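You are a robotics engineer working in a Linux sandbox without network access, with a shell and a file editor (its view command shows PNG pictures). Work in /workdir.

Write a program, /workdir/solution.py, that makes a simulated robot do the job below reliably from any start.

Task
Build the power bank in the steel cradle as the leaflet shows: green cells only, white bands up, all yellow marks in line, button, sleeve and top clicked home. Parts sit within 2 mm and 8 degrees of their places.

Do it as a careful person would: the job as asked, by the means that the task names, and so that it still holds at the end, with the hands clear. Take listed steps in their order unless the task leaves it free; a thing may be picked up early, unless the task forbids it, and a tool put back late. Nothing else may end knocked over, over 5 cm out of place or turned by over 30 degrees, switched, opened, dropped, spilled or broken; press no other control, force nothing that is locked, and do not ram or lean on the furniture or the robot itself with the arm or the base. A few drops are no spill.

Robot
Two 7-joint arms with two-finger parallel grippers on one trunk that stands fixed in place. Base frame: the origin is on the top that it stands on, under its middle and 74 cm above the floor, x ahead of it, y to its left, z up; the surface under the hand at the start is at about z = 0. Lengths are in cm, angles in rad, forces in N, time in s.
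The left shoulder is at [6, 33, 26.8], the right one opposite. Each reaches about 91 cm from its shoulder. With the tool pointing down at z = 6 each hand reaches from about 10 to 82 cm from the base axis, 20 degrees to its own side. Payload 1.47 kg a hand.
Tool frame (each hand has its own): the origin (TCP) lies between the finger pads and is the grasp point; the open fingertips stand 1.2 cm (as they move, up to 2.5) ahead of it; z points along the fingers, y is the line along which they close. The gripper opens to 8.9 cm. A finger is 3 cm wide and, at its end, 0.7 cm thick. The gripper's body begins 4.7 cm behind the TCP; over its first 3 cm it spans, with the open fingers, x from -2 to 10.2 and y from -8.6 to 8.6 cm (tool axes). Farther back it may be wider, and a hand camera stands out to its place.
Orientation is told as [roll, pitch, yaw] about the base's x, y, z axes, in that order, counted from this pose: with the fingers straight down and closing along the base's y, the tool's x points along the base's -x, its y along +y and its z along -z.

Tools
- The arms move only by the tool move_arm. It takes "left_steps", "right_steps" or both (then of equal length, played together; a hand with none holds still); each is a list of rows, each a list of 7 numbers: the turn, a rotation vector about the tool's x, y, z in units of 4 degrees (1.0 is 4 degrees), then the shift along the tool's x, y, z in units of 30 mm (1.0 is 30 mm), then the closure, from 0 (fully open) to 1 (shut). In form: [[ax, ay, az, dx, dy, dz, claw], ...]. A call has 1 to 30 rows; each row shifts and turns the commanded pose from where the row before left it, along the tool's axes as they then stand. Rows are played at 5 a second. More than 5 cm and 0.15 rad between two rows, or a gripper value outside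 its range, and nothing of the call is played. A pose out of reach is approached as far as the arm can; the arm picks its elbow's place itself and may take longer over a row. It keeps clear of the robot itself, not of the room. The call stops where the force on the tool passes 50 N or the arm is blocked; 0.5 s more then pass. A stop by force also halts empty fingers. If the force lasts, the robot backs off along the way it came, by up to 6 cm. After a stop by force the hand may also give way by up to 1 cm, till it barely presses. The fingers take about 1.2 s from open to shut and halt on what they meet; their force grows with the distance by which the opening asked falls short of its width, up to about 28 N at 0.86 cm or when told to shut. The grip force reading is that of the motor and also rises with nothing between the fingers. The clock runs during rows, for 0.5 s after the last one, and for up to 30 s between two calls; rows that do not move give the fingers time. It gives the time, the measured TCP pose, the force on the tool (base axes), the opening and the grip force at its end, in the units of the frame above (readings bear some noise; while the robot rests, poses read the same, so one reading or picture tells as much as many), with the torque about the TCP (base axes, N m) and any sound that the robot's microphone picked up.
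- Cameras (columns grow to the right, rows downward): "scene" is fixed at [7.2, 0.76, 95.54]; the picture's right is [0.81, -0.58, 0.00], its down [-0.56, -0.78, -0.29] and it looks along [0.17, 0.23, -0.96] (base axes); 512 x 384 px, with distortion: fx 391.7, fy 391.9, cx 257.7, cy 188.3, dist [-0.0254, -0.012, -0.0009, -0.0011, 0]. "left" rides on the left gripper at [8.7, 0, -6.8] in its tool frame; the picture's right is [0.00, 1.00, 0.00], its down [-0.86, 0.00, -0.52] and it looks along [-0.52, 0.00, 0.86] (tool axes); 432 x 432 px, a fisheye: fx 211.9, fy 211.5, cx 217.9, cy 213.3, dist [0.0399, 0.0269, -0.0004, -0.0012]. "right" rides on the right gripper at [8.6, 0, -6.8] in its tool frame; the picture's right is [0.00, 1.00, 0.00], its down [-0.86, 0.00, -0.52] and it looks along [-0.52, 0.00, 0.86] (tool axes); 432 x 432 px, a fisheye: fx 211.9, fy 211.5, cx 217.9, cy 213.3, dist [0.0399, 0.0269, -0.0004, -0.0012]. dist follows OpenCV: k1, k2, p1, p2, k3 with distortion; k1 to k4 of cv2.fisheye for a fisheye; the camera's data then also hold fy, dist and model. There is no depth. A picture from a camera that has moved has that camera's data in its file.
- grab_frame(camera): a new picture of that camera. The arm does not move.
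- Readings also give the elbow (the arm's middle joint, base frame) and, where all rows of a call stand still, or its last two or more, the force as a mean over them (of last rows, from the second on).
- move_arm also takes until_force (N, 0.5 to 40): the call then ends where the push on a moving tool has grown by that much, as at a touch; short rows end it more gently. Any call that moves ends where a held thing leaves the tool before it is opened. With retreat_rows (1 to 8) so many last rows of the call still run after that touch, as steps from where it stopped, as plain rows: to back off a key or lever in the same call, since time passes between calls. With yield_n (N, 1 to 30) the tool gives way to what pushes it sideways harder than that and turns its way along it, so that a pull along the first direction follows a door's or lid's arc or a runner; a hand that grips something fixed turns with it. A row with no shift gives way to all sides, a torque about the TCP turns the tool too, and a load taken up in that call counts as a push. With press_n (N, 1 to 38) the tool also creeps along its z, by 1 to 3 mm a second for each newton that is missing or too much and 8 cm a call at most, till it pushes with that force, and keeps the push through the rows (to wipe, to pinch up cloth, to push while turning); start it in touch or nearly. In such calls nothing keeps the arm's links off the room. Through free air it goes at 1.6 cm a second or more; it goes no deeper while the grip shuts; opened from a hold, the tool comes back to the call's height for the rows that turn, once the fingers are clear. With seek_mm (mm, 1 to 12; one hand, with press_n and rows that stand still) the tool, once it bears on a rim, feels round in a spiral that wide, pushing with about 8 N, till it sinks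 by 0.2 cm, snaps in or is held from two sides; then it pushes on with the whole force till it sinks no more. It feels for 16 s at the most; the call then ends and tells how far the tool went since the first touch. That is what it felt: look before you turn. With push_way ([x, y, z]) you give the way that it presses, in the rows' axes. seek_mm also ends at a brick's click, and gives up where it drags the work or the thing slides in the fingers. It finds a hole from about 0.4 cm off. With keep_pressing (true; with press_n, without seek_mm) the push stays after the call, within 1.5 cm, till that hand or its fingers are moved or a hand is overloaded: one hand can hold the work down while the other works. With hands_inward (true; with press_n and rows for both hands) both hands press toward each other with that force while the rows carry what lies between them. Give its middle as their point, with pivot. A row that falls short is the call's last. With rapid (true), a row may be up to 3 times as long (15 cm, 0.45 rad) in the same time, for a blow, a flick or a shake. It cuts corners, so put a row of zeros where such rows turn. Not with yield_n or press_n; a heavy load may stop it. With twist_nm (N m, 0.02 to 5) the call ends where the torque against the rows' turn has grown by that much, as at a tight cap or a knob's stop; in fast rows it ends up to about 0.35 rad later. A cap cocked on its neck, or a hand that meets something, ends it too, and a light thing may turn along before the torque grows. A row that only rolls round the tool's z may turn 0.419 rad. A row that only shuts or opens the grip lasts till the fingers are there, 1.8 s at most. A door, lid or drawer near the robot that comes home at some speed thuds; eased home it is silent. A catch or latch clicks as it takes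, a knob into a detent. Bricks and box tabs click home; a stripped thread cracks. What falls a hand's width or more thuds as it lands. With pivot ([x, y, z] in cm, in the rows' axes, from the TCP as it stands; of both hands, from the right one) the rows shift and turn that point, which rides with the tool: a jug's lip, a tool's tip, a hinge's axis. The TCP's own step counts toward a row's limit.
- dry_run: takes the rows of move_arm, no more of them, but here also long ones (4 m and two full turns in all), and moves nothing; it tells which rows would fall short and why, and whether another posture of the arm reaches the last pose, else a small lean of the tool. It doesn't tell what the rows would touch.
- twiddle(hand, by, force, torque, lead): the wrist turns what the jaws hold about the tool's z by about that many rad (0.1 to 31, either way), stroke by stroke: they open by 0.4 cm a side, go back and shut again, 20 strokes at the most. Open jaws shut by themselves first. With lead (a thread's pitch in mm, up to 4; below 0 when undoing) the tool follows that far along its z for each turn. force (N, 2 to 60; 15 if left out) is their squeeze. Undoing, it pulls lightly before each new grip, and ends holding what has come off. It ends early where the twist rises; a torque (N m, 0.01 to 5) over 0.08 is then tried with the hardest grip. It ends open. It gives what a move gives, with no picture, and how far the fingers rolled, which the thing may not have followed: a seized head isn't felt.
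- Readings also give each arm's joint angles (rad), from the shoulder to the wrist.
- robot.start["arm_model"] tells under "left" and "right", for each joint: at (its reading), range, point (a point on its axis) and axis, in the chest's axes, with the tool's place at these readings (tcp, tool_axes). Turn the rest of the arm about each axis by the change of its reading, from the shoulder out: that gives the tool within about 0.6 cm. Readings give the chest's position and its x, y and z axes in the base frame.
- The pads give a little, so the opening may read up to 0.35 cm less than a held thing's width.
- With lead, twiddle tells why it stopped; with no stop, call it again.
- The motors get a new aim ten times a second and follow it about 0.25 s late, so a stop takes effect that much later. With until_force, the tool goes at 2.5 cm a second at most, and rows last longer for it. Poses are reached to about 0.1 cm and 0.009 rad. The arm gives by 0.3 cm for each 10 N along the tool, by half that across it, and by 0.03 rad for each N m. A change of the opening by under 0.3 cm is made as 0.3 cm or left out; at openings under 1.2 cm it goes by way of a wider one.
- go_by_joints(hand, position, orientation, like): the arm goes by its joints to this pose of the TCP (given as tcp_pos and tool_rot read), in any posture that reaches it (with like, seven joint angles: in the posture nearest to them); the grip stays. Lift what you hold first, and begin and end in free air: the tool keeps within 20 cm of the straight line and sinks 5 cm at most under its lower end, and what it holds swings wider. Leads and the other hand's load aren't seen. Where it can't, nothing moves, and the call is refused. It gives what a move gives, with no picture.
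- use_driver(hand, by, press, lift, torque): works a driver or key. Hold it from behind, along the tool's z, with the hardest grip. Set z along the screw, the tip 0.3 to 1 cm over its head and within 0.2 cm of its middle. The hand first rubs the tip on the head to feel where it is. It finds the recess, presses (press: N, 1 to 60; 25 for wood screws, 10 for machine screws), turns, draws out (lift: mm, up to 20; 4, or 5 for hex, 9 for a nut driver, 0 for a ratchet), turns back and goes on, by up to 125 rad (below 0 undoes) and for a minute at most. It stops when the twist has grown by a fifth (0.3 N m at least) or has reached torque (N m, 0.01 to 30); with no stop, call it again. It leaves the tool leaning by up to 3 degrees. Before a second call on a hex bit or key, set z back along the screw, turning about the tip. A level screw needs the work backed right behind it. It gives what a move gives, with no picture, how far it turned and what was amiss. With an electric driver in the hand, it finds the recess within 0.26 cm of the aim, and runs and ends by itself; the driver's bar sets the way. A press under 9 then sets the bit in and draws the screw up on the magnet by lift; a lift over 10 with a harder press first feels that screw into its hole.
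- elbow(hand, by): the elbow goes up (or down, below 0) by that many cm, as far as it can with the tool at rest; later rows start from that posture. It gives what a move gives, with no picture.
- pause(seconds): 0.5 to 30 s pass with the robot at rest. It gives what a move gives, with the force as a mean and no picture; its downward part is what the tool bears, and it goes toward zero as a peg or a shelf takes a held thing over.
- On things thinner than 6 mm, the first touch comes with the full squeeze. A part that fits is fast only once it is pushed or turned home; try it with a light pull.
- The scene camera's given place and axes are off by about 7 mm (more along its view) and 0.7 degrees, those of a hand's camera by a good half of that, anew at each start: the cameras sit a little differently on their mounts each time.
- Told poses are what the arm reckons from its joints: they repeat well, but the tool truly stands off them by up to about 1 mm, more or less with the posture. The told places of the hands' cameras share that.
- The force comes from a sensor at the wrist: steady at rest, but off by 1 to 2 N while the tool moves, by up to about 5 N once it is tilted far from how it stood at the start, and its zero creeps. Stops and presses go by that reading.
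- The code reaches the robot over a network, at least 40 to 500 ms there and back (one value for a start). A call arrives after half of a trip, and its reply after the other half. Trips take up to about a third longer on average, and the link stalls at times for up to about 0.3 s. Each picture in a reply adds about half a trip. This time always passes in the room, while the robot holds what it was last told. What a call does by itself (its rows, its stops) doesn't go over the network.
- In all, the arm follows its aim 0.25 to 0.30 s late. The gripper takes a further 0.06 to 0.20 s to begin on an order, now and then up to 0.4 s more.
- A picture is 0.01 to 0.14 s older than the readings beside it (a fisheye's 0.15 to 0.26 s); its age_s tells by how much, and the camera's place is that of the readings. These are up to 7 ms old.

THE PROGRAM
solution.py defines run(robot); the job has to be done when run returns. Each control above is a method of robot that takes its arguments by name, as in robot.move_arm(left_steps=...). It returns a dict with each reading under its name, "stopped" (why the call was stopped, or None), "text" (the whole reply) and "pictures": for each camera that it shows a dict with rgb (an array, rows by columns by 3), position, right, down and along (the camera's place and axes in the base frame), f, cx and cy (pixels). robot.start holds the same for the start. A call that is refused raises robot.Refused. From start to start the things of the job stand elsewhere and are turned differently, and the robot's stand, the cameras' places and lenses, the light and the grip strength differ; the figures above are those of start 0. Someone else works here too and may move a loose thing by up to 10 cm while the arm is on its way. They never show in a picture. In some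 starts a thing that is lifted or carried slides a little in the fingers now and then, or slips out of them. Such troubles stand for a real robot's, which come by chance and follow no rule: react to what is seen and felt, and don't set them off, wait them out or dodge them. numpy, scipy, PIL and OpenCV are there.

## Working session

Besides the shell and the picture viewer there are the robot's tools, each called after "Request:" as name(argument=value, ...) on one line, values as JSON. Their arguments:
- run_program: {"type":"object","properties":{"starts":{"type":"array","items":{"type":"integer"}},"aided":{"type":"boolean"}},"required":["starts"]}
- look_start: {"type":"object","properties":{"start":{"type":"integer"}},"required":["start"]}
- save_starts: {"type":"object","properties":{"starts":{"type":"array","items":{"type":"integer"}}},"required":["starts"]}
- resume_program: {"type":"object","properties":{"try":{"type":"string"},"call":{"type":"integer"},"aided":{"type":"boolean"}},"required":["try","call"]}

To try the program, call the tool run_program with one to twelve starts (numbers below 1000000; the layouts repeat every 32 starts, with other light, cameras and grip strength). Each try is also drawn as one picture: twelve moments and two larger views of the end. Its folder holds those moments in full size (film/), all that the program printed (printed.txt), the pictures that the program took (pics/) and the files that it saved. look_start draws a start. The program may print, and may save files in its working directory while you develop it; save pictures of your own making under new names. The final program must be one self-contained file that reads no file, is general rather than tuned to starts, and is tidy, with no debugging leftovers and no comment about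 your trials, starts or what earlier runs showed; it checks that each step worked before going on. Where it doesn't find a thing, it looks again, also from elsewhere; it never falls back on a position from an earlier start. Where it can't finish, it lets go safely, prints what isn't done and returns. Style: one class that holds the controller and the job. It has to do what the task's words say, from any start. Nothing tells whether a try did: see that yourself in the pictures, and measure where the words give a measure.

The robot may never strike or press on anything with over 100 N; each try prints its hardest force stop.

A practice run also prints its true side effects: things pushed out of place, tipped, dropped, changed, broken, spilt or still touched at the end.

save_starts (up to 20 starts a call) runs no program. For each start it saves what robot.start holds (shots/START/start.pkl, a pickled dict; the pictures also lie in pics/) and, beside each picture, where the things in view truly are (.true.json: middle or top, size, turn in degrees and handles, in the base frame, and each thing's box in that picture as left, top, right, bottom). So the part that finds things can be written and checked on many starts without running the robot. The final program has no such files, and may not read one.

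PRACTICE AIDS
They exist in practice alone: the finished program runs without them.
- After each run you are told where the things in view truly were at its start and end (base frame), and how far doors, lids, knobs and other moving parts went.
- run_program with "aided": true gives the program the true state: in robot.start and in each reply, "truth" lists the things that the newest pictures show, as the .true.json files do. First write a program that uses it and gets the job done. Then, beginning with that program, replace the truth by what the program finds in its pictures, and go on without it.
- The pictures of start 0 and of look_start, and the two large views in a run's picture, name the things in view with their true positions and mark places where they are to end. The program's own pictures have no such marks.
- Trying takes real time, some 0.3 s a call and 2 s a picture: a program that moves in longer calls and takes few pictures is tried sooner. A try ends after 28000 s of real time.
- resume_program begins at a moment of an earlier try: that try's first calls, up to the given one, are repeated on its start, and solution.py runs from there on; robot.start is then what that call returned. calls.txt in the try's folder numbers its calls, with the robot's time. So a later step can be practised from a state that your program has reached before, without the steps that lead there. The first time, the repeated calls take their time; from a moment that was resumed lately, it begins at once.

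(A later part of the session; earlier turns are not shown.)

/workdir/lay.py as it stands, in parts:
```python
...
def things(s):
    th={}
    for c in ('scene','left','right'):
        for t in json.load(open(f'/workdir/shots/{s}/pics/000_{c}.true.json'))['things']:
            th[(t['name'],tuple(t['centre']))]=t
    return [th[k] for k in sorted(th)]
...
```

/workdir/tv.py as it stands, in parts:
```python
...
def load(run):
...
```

View /workdir/runs/031_start5024/film.png

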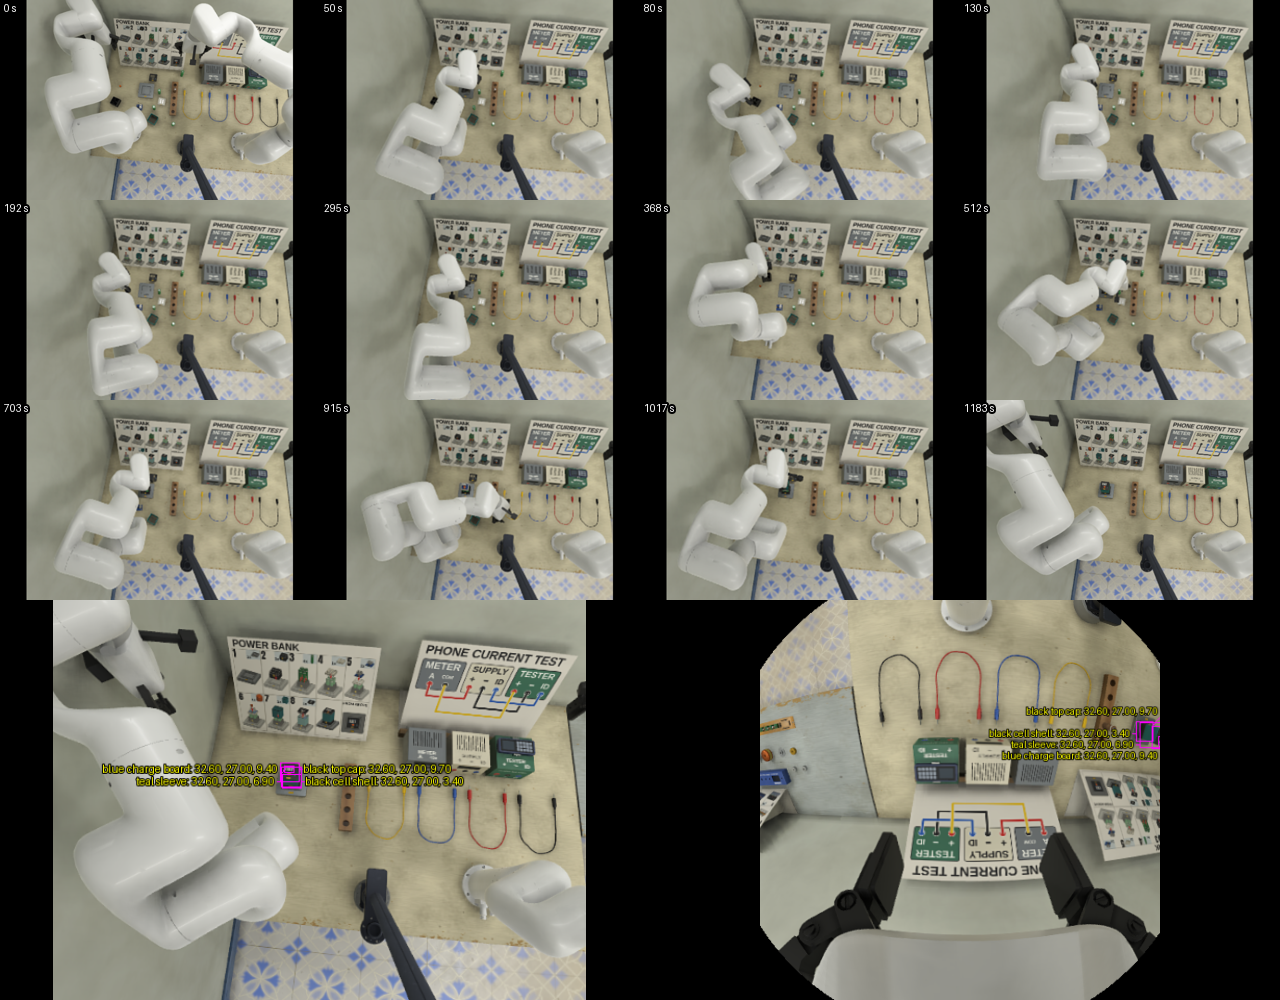

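```bash
cd /workdir && cat > chk.py <<'E'
import sys,glob,json,numpy as np,cv2
CR={**{k:(32.6,27) for k in (0,2,5,8,13,21,24)},**{k:(32.6,47) for k in (6,12,17,23,31)},18:(32.6,37),20:(27.6,42),30:(22.6,27)}
def row(d):
    s=int(d.split('start')[1]); c=np.array(CR.get(s%32,(56.3,31.4))); groups=[]; last=-9
    for i,f in enumerate(sorted(glob.glob(d+'/pics/*.json'),key=lambda f:int(f.split('/')[-1].split('_')[0]))):
        j=json.load(open(f))
        if j.get('model')!='fisheye': continue
        R=np.array([j['right'],j['down'],j['along']]).T; p=np.array(j['position'])
        Rt=R@np.array([[0,1,0],[-.86,0,-.52],[-.52,0,.86]]); tcp=p-Rt@[8.7,0,-6.8]
        if np.linalg.norm(tcp[:2]-c)<3 and Rt[2,2]<-0.98 and tcp[2]<19:
            if i!=last+1: groups.append([])
            groups[-1].append((f,j,R,p)); last=i
    out=[]
    for g in [g for g in groups if len(g)>2][-6:]:
        f,j,R,p=g[-1]; im=cv2.imread(f[:-4]+'png'); q=R.T@(np.r_[c,7.6]-p)
        (u,v),=cv2.fisheye.projectPoints(q.reshape(1,1,3),np.zeros(3),np.zeros(3),np.array([[j['f'],0,j['cx']],[0,j['fy'],j['cy']],[0,0,1]]),np.array(j['dist']))[0][0]
        h=int(4.6*j['f']/np.linalg.norm(q)); im=cv2.resize(cv2.getRectSubPix(im,(2*h,2*h),(u,v)),(200,200),interpolation=cv2.INTER_CUBIC)
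        cv2.putText(im,'%d %s'%(s,f.split('/')[-1][:3]),(2,12),0,0.42,(0,255,255),1); out.append(im)
    return np.hstack([np.zeros((200,200,3),np.uint8)]*(6-len(out))+out)
ds=sorted(glob.glob('runs/%s_start*'%sys.argv[1]))
for k in range(0,len(ds),6): cv2.imwrite('v/chk%d.png'%(k//6),np.vstack([row(d) for d in ds[k:k+6]]))
E
python3 chk.py 031
```

```text
(no output)
```

View /workdir/v/chk0.png

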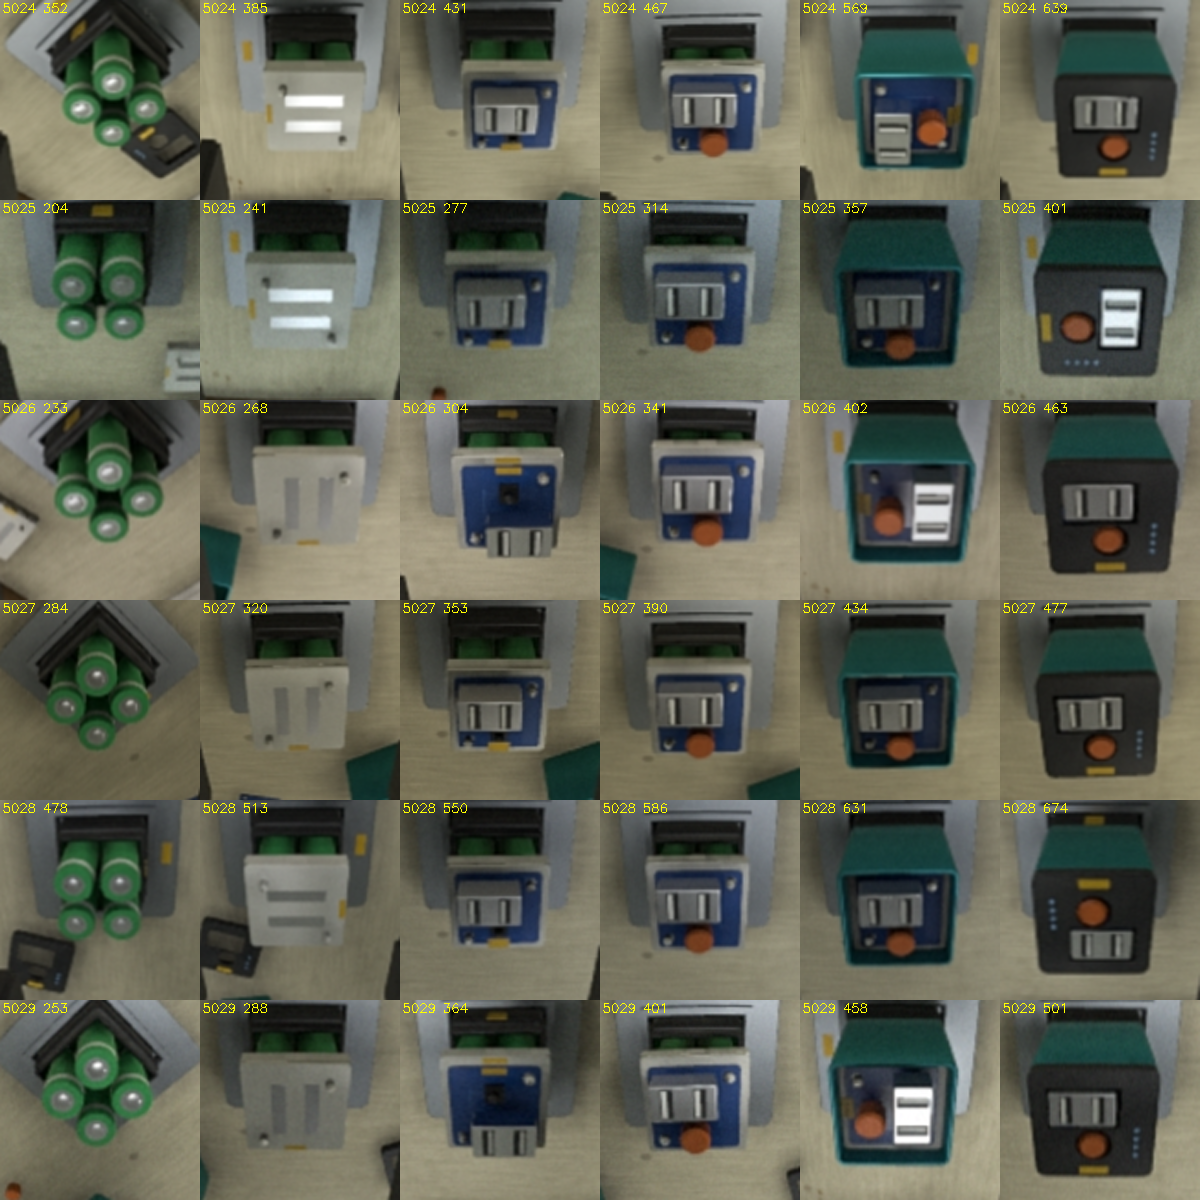

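View /workdir/v/chk1.png

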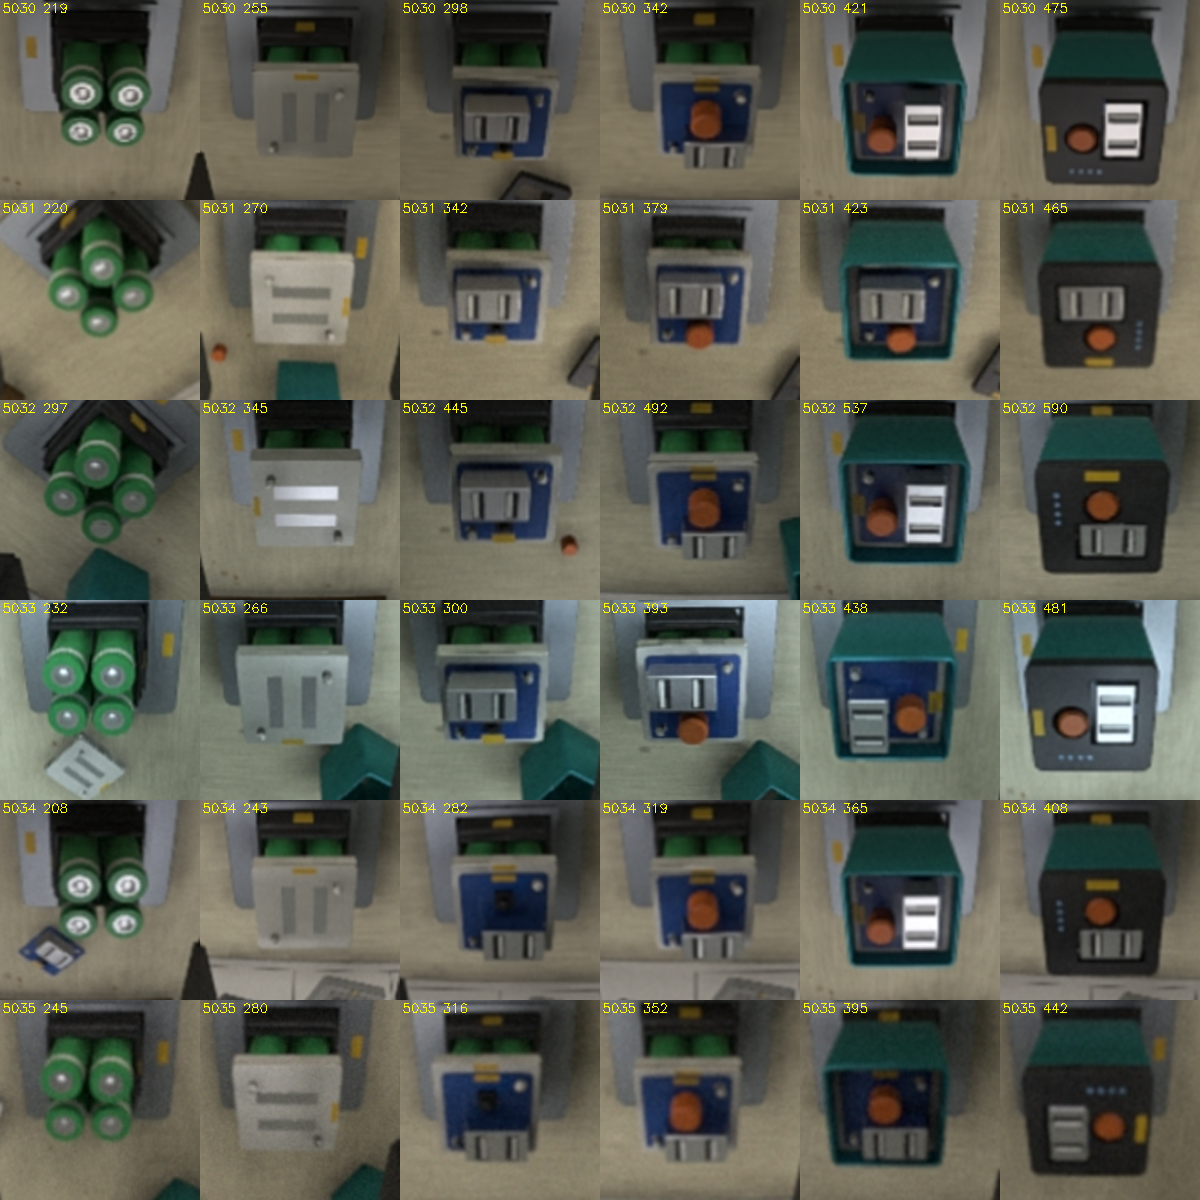

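Request:
run_program(starts=[5036,5037,5038,5039,5040,5041,5042,5043,5044,5045,5046,5047])

```text
start 5036: the program ran to its end; ended at 676 s after 398 calls; force stops 0; side effects: none; picture: runs/032_start5036/film.png
truly, at the start (base frame, cm): black cell shell middle [18.9, 37.6, 1.8], turned 7.0 degrees; green cell middle [23.2, 47.5, 3.3], turned 147.0 degrees; green cell middle [10.8, 56.7, 3.3], turned 115.0 degrees; green cell middle [20.3, 56.6, 3.3], turned 4.0 degrees; green cell middle [51.9, 21.0, 3.3], turned -61.0 degrees; white contact cap middle [42.3, 36.8, 0.8], turned -86.0 degrees; blue charge board middle [27.6, 38.0, 0.8], turned 136.0 degrees; orange button middle [31.2, 19.5, 0.6], turned -167.0 degrees; teal sleeve middle [36.0, 58.5, 2.7], turned 53.0 degrees; black top cap middle [35.9, 37.4, 0.6], turned -90.0 degrees; bench meter middle [46.1, 6.5, 4.0], turned -90.0 degrees; bench supply middle [46.1, -7.0, 4.0], turned -90.0 degrees; blue test plug middle [34.1, 6.6, 0.6], turned -90.0 degrees; blue test plug middle [34.1, -4.6, 0.6], turned -90.0 degrees; yellow test plug middle [34.1, 11.4, 0.6], turned -90.0 degrees; red test plug middle [34.1, -9.4, 0.6], turned -90.0 degrees
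truly, at the end (base frame, cm): black cell shell middle [32.6, 47.0, 3.4], turned -90.0 degrees; blue charge board middle [32.6, 47.0, 9.4], turned -90.0 degrees; orange button middle [31.8, 47.0, 9.8], turned -78.0 degrees; teal sleeve middle [32.6, 47.0, 6.9], turned 90.0 degrees; black top cap middle [32.6, 47.0, 9.7], turned -90.0 degrees
The power bank is built.

start 5037: the program ran to its end; ended at 2686 s after 1159 calls; force stops 0; side effects: none; picture: runs/032_start5037/film.png
truly, at the start (base frame, cm): black cell shell middle [19.0, 30.8, 1.8], turned -90.0 degrees; green cell middle [42.7, 11.8, 3.3], turned -134.0 degrees; green cell middle [8.3, 11.6, 3.3], turned 138.0 degrees; green cell middle [39.6, 40.9, 3.3], turned -96.0 degrees; green cell middle [44.2, 4.5, 3.3], turned 93.0 degrees; white contact cap middle [13.2, 18.7, 0.8], turned -75.0 degrees; blue charge board middle [19.0, 38.7, 0.8], turned 177.0 degrees; orange button middle [33.9, 16.9, 0.6], turned 41.0 degrees; teal sleeve middle [32.3, 39.4, 2.7], turned -82.0 degrees; black top cap middle [40.2, 48.0, 0.6], turned 179.0 degrees; rusty cell middle [33.4, 9.0, 3.8], turned -90.0 degrees; bench meter middle [46.1, -13.5, 4.0], turned -90.0 degrees; yellow test plug middle [34.1, 2.6, 0.6], turned -90.0 degrees; power bank leaflet middle [57.5, 27.0, 13.3], turned -90.0 degrees; steel cradle middle [32.6, 27.0, 1.2], turned -90.0 degrees; yellow test plug middle [34.1, -8.6, 0.6], turned -90.0 degrees
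truly, at the end (base frame, cm): black cell shell middle [32.6, 27.0, 3.4], turned -90.0 degrees; blue charge board middle [32.7, 27.0, 9.4], turned -90.0 degrees; orange button middle [31.9, 27.0, 9.8], turned 72.0 degrees; teal sleeve middle [32.6, 27.0, 6.9], turned -90.0 degrees; black top cap middle [32.6, 27.0, 9.7], turned -90.0 degrees
Setback: the cell slipped out of the fingers.
Setback: the cell slipped out of the fingers.
Setback: the cell slipped out of the fingers.
Setback: the cap slipped out of the fingers.
Setback: the board slipped out of the fingers.
Setback: the board is not where it was.
Setback: the board is not where it was.
Setback: the board is not where it was.
Setback: the board is not where it was.
Setback: the board is not where it was.
Setback: the board is not where it was.
Setback: the board is not where it was.
Setback: the board is not where it was.
Setback: the board is not where it was.
Setback: the board is not where it was.
Setback: the board is not where it was.
Setback: the board is not where it was.
Setback: the board slipped out of the fingers.
Setback: the fingers met something beside the top.
Setback: the fingers met something beside the top.
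The power bank is built.

start 5038: the program ran to its end; ended at 2199 s after 789 calls; force stops 0; side effects: none; picture: runs/032_start5038/film.png
truly, at the start (base frame, cm): black cell shell middle [66.6, 36.6, 1.8], turned -13.0 degrees; green cell middle [56.3, 18.7, 3.3], turned -168.0 degrees; green cell middle [41.8, 5.8, 3.3], turned -57.0 degrees; green cell middle [29.7, 34.3, 3.3], turned 177.0 degrees; green cell middle [59.5, 49.9, 3.3], turned 150.0 degrees; white contact cap middle [51.7, 22.6, 0.8], turned -48.0 degrees; blue charge board middle [47.8, 49.3, 0.8], turned 97.0 degrees; orange button middle [36.1, 34.6, 0.6], turned -56.0 degrees; teal sleeve middle [74.8, 40.5, 2.7], turned 110.0 degrees; black top cap middle [42.8, 32.5, 0.6], turned -120.0 degrees; wiring chart middle [38.9, -27.6, 14.0], turned -135.0 degrees; phone tester middle [18.1, -25.9, 4.7], turned -135.0 degrees; bench supply middle [27.6, -16.3, 4.0], turned -135.0 degrees; bench meter middle [37.2, -6.8, 4.0], turned -135.0 degrees; steel cradle middle [56.3, 31.4, 1.2], turned -135.0 degrees; red test plug middle [17.5, -9.6, 0.6], turned -135.0 degrees
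truly, at the end (base frame, cm): black cell shell middle [56.2, 31.4, 3.4], turned -135.0 degrees; blue charge board middle [56.3, 31.4, 9.4], turned -135.0 degrees; orange button middle [55.7, 32.0, 9.8], turned 19.0 degrees; teal sleeve middle [56.2, 31.4, 6.9], turned 135.0 degrees; black top cap middle [40.7, 31.4, 2.5], turned -23.0 degrees; wiring chart middle [38.9, -27.6, 14.0], turned -135.0 degrees; bench supply middle [27.6, -16.3, 4.0], turned -135.0 degrees
Setback: the button is not where it was.
Setback: the top slipped out of the fingers.
Setback: the top slipped out of the fingers.
Setback: the top slipped out of the fingers.
Setback: the top slipped out of the fingers.
Setback: no top is to be seen.
Setback: no top is to be seen.
Setback: no top is to be seen.
Setback: no top is to be seen.
Gave up: the top could not be put in. Not done: top.

start 5039: the program ran to its end; ended at 615 s after 381 calls; force stops 0; side effects: none; picture: runs/032_start5039/film.png
truly, at the start (base frame, cm): black cell shell middle [47.3, 43.2, 1.8], turned -33.0 degrees; green cell middle [47.7, 51.3, 3.3], turned -81.0 degrees; green cell middle [47.8, 23.8, 3.3], turned -88.0 degrees; green cell middle [40.3, 31.0, 3.3], turned 29.0 degrees; green cell middle [38.6, 44.1, 3.3], turned -176.0 degrees; white contact cap middle [65.7, 44.7, 0.8], turned -52.0 degrees; blue charge board middle [45.6, 33.9, 0.8], turned -37.0 degrees; orange button middle [53.3, 39.2, 0.6], turned -133.0 degrees; teal sleeve middle [72.1, 35.9, 2.7], turned -140.0 degrees; black top cap middle [32.7, 37.7, 0.6], turned 110.0 degrees; wiring chart middle [38.9, -27.6, 14.0], turned -135.0 degrees; phone tester middle [18.1, -25.9, 4.7], turned -135.0 degrees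; bench supply middle [27.6, -16.3, 4.0], turned -135.0 degrees; steel cradle middle [56.3, 31.4, 1.2], turned -135.0 degrees; bench meter middle [37.2, -6.8, 4.0], turned -135.0 degrees; rusty cell middle [44.1, 18.1, 3.8], turned -135.0 degrees
truly, at the end (base frame, cm): black cell shell middle [56.2, 31.4, 3.4], turned -135.0 degrees; blue charge board middle [56.3, 31.3, 9.4], turned -134.0 degrees; orange button middle [55.7, 31.9, 9.8], turned -146.0 degrees; teal sleeve middle [56.2, 31.4, 6.9], turned -135.0 degrees; black top cap middle [56.2, 31.4, 9.7], turned -134.0 degrees; wiring chart middle [38.9, -27.6, 14.0], turned -135.0 degrees; bench supply middle [27.6, -16.3, 4.0], turned -135.0 degrees
The power bank is built.

start 5040: the program ran to its end; ended at 616 s after 360 calls; force stops 0; side effects: none; picture: runs/032_start5040/film.png
truly, at the start (base frame, cm): black cell shell middle [57.5, 51.9, 1.8], turned 134.0 degrees; green cell middle [59.6, 23.5, 3.3], turned -59.0 degrees; green cell middle [49.9, 26.1, 3.3], turned 73.0 degrees; green cell middle [48.3, 5.5, 3.3], turned -129.0 degrees; green cell middle [62.9, 20.7, 3.3], turned -49.0 degrees; white contact cap middle [62.9, 42.7, 0.8], turned 74.0 degrees; blue charge board middle [39.2, 47.3, 0.8], turned -75.0 degrees; teal sleeve middle [49.4, 40.9, 2.7], turned 102.0 degrees; black top cap middle [42.0, 35.5, 0.6], turned -126.0 degrees; wiring chart middle [38.9, -27.6, 14.0], turned -135.0 degrees; phone tester middle [18.1, -25.9, 4.7], turned -135.0 degrees; bench supply middle [27.6, -16.3, 4.0], turned -135.0 degrees; bench meter middle [37.2, -6.8, 4.0], turned -135.0 degrees; steel cradle middle [56.3, 31.4, 1.2], turned -135.0 degrees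; wooden cell stand middle [41.1, 21.1, 1.1], turned -135.0 degrees; rusty cell middle [44.1, 18.1, 3.8], turned -135.0 degrees
truly, at the end (base frame, cm): black cell shell middle [56.3, 31.4, 3.4], turned -135.0 degrees; blue charge board middle [56.3, 31.4, 9.4], turned -135.0 degrees; orange button middle [55.7, 31.9, 9.8], turned -143.0 degrees; teal sleeve middle [56.3, 31.4, 6.9], turned 45.0 degrees; black top cap middle [56.3, 31.4, 9.7], turned -135.0 degrees; wiring chart middle [38.9, -27.6, 14.0], turned -135.0 degrees; bench supply middle [27.6, -16.3, 4.0], turned -135.0 degrees
The power bank is built.

start 5041: the program ran to its end; ended at 708 s after 413 calls; force stops 0; side effects: none; picture: runs/032_start5041/film.png
truly, at the start (base frame, cm): black cell shell middle [19.3, 65.8, 1.8], turned 131.0 degrees; green cell middle [19.6, 49.4, 3.3], turned 59.0 degrees; green cell middle [24.5, 53.4, 3.3], turned 96.0 degrees; green cell middle [22.2, 44.9, 3.3], turned 114.0 degrees; green cell middle [44.9, 32.2, 3.3], turned 156.0 degrees; white contact cap middle [42.2, 42.4, 0.8], turned -10.0 degrees; blue charge board middle [19.6, 34.7, 0.8], turned -2.0 degrees; orange button middle [41.5, 36.9, 0.6], turned -37.0 degrees; teal sleeve middle [36.7, 60.2, 2.7], turned -72.0 degrees; black top cap middle [8.5, 51.1, 0.6], turned -21.0 degrees; bench meter middle [46.1, 6.5, 4.0], turned -90.0 degrees; bench supply middle [46.1, -7.0, 4.0], turned -90.0 degrees; blue test plug middle [34.1, 6.6, 0.6], turned -90.0 degrees; yellow test plug middle [34.1, 11.4, 0.6], turned -90.0 degrees; blue test plug middle [34.1, -4.6, 0.6], turned -90.0 degrees; wiring chart middle [62.0, -7.0, 14.0], turned -90.0 degrees
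truly, at the end (base frame, cm): black cell shell middle [32.6, 47.0, 3.4], turned -90.0 degrees; blue charge board middle [32.6, 47.0, 9.4], turned -89.0 degrees; orange button middle [31.8, 47.0, 9.8], turned -7.0 degrees; teal sleeve middle [32.6, 47.0, 6.9], turned -90.0 degrees; black top cap middle [32.6, 47.0, 9.7], turned -90.0 degrees
The power bank is built.

start 5042: the program ran to its end; ended at 927 s after 459 calls; force stops 0; side effects: none; picture: runs/032_start5042/film.png
truly, at the start (base frame, cm): black cell shell middle [8.4, 46.6, 1.8], turned 18.0 degrees; green cell middle [2.0, 23.7, 3.3], turned -129.0 degrees; green cell middle [19.6, 40.9, 3.3], turned -2.0 degrees; green cell middle [42.7, 23.0, 3.3], turned 71.0 degrees; green cell middle [19.6, 7.9, 3.3], turned 109.0 degrees; white contact cap middle [22.6, 35.4, 0.8], turned 118.0 degrees; blue charge board middle [25.1, 50.1, 0.8], turned -23.0 degrees; orange button middle [24.9, 42.2, 0.6], turned 113.0 degrees; teal sleeve middle [21.6, 27.5, 2.7], turned -152.0 degrees; black top cap middle [38.9, 47.1, 0.6], turned 89.0 degrees; bench meter middle [46.1, -3.5, 4.0], turned -90.0 degrees; yellow test plug middle [34.1, 1.4, 0.6], turned -90.0 degrees; rusty cell middle [33.4, 19.0, 3.8], turned -90.0 degrees; blue test plug middle [34.1, -3.4, 0.6], turned -90.0 degrees; yellow test plug middle [34.1, 12.6, 0.6], turned -90.0 degrees; power bank leaflet middle [57.8, 35.7, 13.3], turned -88.0 degrees
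truly, at the end (base frame, cm): black cell shell middle [32.6, 37.0, 3.4], turned -90.0 degrees; blue charge board middle [32.6, 37.0, 9.4], turned -91.0 degrees; orange button middle [31.8, 37.0, 9.8], turned -158.0 degrees; teal sleeve middle [32.6, 37.0, 6.9], turned 180.0 degrees; black top cap middle [32.6, 37.0, 9.7], turned -90.0 degrees; rusty cell middle [33.4, 19.0, 3.8], turned -90.0 degrees; phone tester middle [46.1, -30.5, 4.7], turned -90.0 degrees
The power bank is built.

start 5043: the program ran to its end; ended at 687 s after 355 calls; force stops 0; side effects: none; picture: runs/032_start5043/film.png
truly, at the start (base frame, cm): black cell shell middle [53.2, 51.9, 1.8], turned -123.0 degrees; green cell middle [51.1, 45.3, 3.3], turned -145.0 degrees; green cell middle [63.5, 43.3, 3.3], turned 64.0 degrees; green cell middle [35.5, 8.9, 3.3], turned -59.0 degrees; green cell middle [61.2, 38.3, 3.3], turned 8.0 degrees; white contact cap middle [73.8, 37.8, 0.8], turned 69.0 degrees; blue charge board middle [68.4, 32.2, 0.8], turned -73.0 degrees; orange button middle [70.3, 46.6, 0.6], turned -159.0 degrees; teal sleeve middle [33.0, 46.1, 2.7], turned -58.0 degrees; black top cap middle [46.0, 47.7, 0.6], turned 135.0 degrees; wiring chart middle [38.9, -27.6, 14.0], turned -135.0 degrees; bench supply middle [27.6, -16.3, 4.0], turned -135.0 degrees; phone tester middle [18.1, -25.9, 4.7], turned -135.0 degrees; bench meter middle [37.2, -6.8, 4.0], turned -135.0 degrees; steel cradle middle [56.3, 31.4, 1.2], turned -135.0 degrees; red test plug middle [17.5, -9.6, 0.6], turned -135.0 degrees
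truly, at the end (base frame, cm): black cell shell middle [56.3, 31.4, 3.4], turned -135.0 degrees; blue charge board middle [56.3, 31.3, 9.4], turned -134.0 degrees; orange button middle [55.7, 31.8, 9.8], turned -172.0 degrees; teal sleeve middle [56.3, 31.4, 6.9], turned -134.0 degrees; black top cap middle [56.3, 31.4, 9.7], turned -134.0 degrees; wiring chart middle [38.9, -27.6, 14.0], turned -135.0 degrees; bench supply middle [27.6, -16.3, 4.0], turned -135.0 degrees
The power bank is built.

start 5044: the program ran to its end; ended at 2983 s after 1403 calls; force stops 0; side effects: none; picture: runs/032_start5044/film.png
truly, at the start (base frame, cm): black cell shell middle [10.1, 58.5, 1.8], turned 62.0 degrees; green cell middle [38.0, 40.2, 3.3], turned 26.0 degrees; green cell middle [39.8, 35.4, 3.3], turned 30.0 degrees; green cell middle [16.8, 31.3, 3.3], turned -7.0 degrees; green cell middle [39.5, 27.6, 3.3], turned -125.0 degrees; white contact cap middle [16.7, 48.9, 0.8], turned -108.0 degrees; blue charge board middle [26.0, 54.0, 0.8], turned -31.0 degrees; orange button middle [4.8, 40.7, 0.6], turned 145.0 degrees; teal sleeve middle [31.1, 32.1, 2.7], turned 60.0 degrees; black top cap middle [16.7, 37.6, 0.6], turned -25.0 degrees; bench meter middle [41.1, 1.5, 4.0], turned -90.0 degrees; bench supply middle [41.1, -12.0, 4.0], turned -90.0 degrees; wiring chart middle [57.0, -12.0, 14.0], turned -90.0 degrees; blue test plug middle [29.1, 1.6, 0.6], turned -90.0 degrees; yellow test plug middle [29.1, 6.4, 0.6], turned -90.0 degrees; blue test plug middle [29.1, -9.6, 0.6], turned -90.0 degrees
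truly, at the end (base frame, cm): black cell shell middle [27.6, 42.0, 3.4], turned -90.0 degrees; blue charge board middle [27.5, 42.0, 9.4], turned -90.0 degrees; orange button middle [26.7, 42.0, 9.8], turned -36.0 degrees; teal sleeve middle [27.6, 42.0, 6.9], turned 90.0 degrees; black top cap middle [27.6, 42.0, 9.7], turned -90.0 degrees; phone tester middle [41.1, -25.5, 4.7], turned -90.0 degrees; rusty cell middle [28.4, 24.0, 3.8], turned -90.0 degrees
Setback: the shell is not where it was.
Setback: the button did not click.
Setback: the button did not click.
Setback: the button did not click.
Setback: the button did not click.
Setback: the button is not where it was.
Setback: the fingers did not close on the button as they should.
Setback: the button is not where it was.
Setback: the button is not where it was.
Setback: the button is not where it was.
Setback: the button is not where it was.
Setback: the fingers met something beside the button.
Setback: the button is not where it was.
Setback: the button did not click.
Setback: the button did not click.
Setback: the button is not where it was.
Setback: the button is not where it was.
Setback: the fingers met something beside the button.
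Setback: the button is not where it was.
Setback: the button is not where it was.
The power bank is built.

start 5045: the program ran to its end; ended at 829 s after 481 calls; force stops 0; side effects: none; picture: runs/032_start5045/film.png
truly, at the start (base frame, cm): black cell shell middle [12.1, 6.4, 1.8], turned 46.0 degrees; green cell middle [24.8, 5.5, 3.3], turned -93.0 degrees; green cell middle [44.1, 8.0, 3.3], turned -59.0 degrees; green cell middle [29.2, 17.6, 3.3], turned 139.0 degrees; green cell middle [27.7, -0.8, 3.3], turned -132.0 degrees; white contact cap middle [43.0, 20.8, 0.8], turned 12.0 degrees; blue charge board middle [23.4, 21.9, 0.8], turned 47.0 degrees; orange button middle [23.9, 39.7, 0.6], turned -163.0 degrees; teal sleeve middle [38.2, 41.9, 2.7], turned -113.0 degrees; black top cap middle [10.6, 16.8, 0.6], turned -18.0 degrees; rusty cell middle [33.4, 9.0, 3.8], turned -90.0 degrees; power bank leaflet middle [58.0, 21.5, 13.3], turned -90.0 degrees; bench meter middle [46.1, -13.5, 4.0], turned -90.0 degrees; yellow test plug middle [34.1, 2.6, 0.6], turned -90.0 degrees; steel cradle middle [32.6, 27.0, 1.2], turned -90.0 degrees; yellow test plug middle [34.1, -8.6, 0.6], turned -90.0 degrees
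truly, at the end (base frame, cm): black cell shell middle [32.6, 27.0, 3.4], turned -90.0 degrees; blue charge board middle [32.6, 27.1, 9.4], turned -90.0 degrees; orange button middle [31.8, 27.1, 9.8], turned 48.0 degrees; teal sleeve middle [32.6, 27.0, 6.9], turned -90.0 degrees; black top cap middle [32.6, 27.0, 9.7], turned -90.0 degrees
Setback: the top is not home.
The power bank is built.

start 5046: the program ran to its end; ended at 594 s after 357 calls; force stops 0; side effects: none; picture: runs/032_start5046/film.png
truly, at the start (base frame, cm): black cell shell middle [60.5, 53.2, 1.8], turned -12.0 degrees; green cell middle [44.4, 28.3, 3.3], turned -131.0 degrees; green cell middle [38.8, 47.4, 3.3], turned 116.0 degrees; green cell middle [69.7, 30.7, 3.3], turned 64.0 degrees; green cell middle [52.7, 19.4, 3.3], turned -150.0 degrees; white contact cap middle [66.6, 44.7, 0.8], turned 47.0 degrees; blue charge board middle [39.4, 33.8, 0.8], turned 148.0 degrees; orange button middle [54.8, 40.9, 0.6], turned -115.0 degrees; teal sleeve middle [63.9, 25.2, 2.7], turned 55.0 degrees; black top cap middle [45.3, 49.6, 0.6], turned -156.0 degrees; wiring chart middle [38.9, -27.6, 14.0], turned -135.0 degrees; steel cradle middle [56.3, 31.4, 1.2], turned -135.0 degrees; phone tester middle [18.1, -25.9, 4.7], turned -135.0 degrees; bench supply middle [27.6, -16.3, 4.0], turned -135.0 degrees; wooden cell stand middle [41.1, 21.1, 1.1], turned -135.0 degrees; rusty cell middle [44.1, 18.1, 3.8], turned -135.0 degrees
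truly, at the end (base frame, cm): black cell shell middle [56.3, 31.4, 3.4], turned -135.0 degrees; blue charge board middle [56.2, 31.4, 9.4], turned -135.0 degrees; orange button middle [55.6, 32.0, 9.8], turned -129.0 degrees; teal sleeve middle [56.3, 31.4, 6.9], turned 45.0 degrees; black top cap middle [56.3, 31.4, 9.7], turned -135.0 degrees; wiring chart middle [38.9, -27.6, 14.0], turned -135.0 degrees; bench supply middle [27.6, -16.3, 4.0], turned -135.0 degrees
The power bank is built.

start 5047: the program ran to its end; ended at 834 s after 406 calls; force stops 0; side effects: none; picture: runs/032_start5047/film.png
truly, at the start (base frame, cm): black cell shell middle [19.0, 55.1, 1.8], turned -134.0 degrees; green cell middle [10.0, 43.0, 3.3], turned 58.0 degrees; green cell middle [28.7, 59.0, 3.3], turned 50.0 degrees; green cell middle [40.4, 43.6, 3.3], turned 177.0 degrees; green cell middle [24.7, 44.7, 3.3], turned -179.0 degrees; white contact cap middle [38.3, 37.2, 0.8], turned 52.0 degrees; blue charge board middle [18.7, 37.5, 0.8], turned -50.0 degrees; orange button middle [43.9, 51.9, 0.6], turned 118.0 degrees; teal sleeve middle [8.7, 53.9, 2.7], turned 118.0 degrees; black top cap middle [26.7, 35.6, 0.6], turned -83.0 degrees; bench meter middle [46.1, 6.5, 4.0], turned -90.0 degrees; bench supply middle [46.1, -7.0, 4.0], turned -90.0 degrees; wiring chart middle [62.0, -7.0, 14.0], turned -90.0 degrees; blue test plug middle [34.1, 6.6, 0.6], turned -90.0 degrees; yellow test plug middle [34.1, 11.4, 0.6], turned -90.0 degrees; blue test plug middle [34.1, -4.6, 0.6], turned -90.0 degrees
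truly, at the end (base frame, cm): black cell shell middle [32.6, 47.0, 3.4], turned -90.0 degrees; blue charge board middle [32.6, 47.0, 9.4], turned -90.0 degrees; orange button middle [31.8, 47.0, 9.8], turned 179.0 degrees; teal sleeve middle [32.6, 47.0, 6.9], turned 90.0 degrees; black top cap middle [32.6, 47.0, 9.7], turned -90.0 degrees
The power bank is built.
```

```bash
cd /workdir && cat > at.py <<'E'
"""python3 at.py DIR x y z half_cm first last [maxdist]: crops of all pictures round a point"""
import sys,glob,json,numpy as np,cv2
d=sys.argv[1]; c=np.array(sys.argv[2:5],float); half=float(sys.argv[5]); a,b=int(sys.argv[6]),int(sys.argv[7]); md=float(sys.argv[8]) if len(sys.argv)>8 else 30
out=[]
for f in sorted(glob.glob(d+'/pics/*.json'),key=lambda f:int(f.split('/')[-1].split('_')[0])):
    n=int(f.split('/')[-1].split('_')[0])
    if f.endswith('true.json') or not a<=n<=b: continue
    j=json.load(open(f))
    if j.get('model')!='fisheye': continue
    R=np.array([j['right'],j['down'],j['along']]).T; q=R.T@(c-j['position'])
    if np.linalg.norm(q)>md or q[2]<0.55*np.linalg.norm(q): continue
    (u,v),=cv2.fisheye.projectPoints(q.reshape(1,1,3),np.zeros(3),np.zeros(3),np.array([[j['f'],0,j['cx']],[0,j['fy'],j['cy']],[0,0,1]]),np.array(j['dist']))[0][0]
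    h=int(half*j['f']/np.linalg.norm(q)); im=cv2.resize(cv2.getRectSubPix(cv2.imread(f[:-4]+'png'),(2*h,2*h),(u,v)),(160,160),interpolation=cv2.INTER_CUBIC)
    cv2.putText(im,str(n),(2,12),0,0.42,(0,255,255),1); out.append(im)
print(len(out)); 
if len(out)>40: out=[out[int(i)] for i in np.linspace(0,len(out)-1,40)]
out+=[0*out[0]]*(-len(out)%8)
cv2.imwrite('v/a.png',np.vstack([np.hstack(out[i:i+8]) for i in range(0,len(out),8)]))
E
ls runs/032_start5038/pics | sed 's/_.*//' | sort -n | tail -1; python3 at.py runs/032_start5038 40.7 31.4 2.5 7 380 2000 32
```

```text
854
65
```

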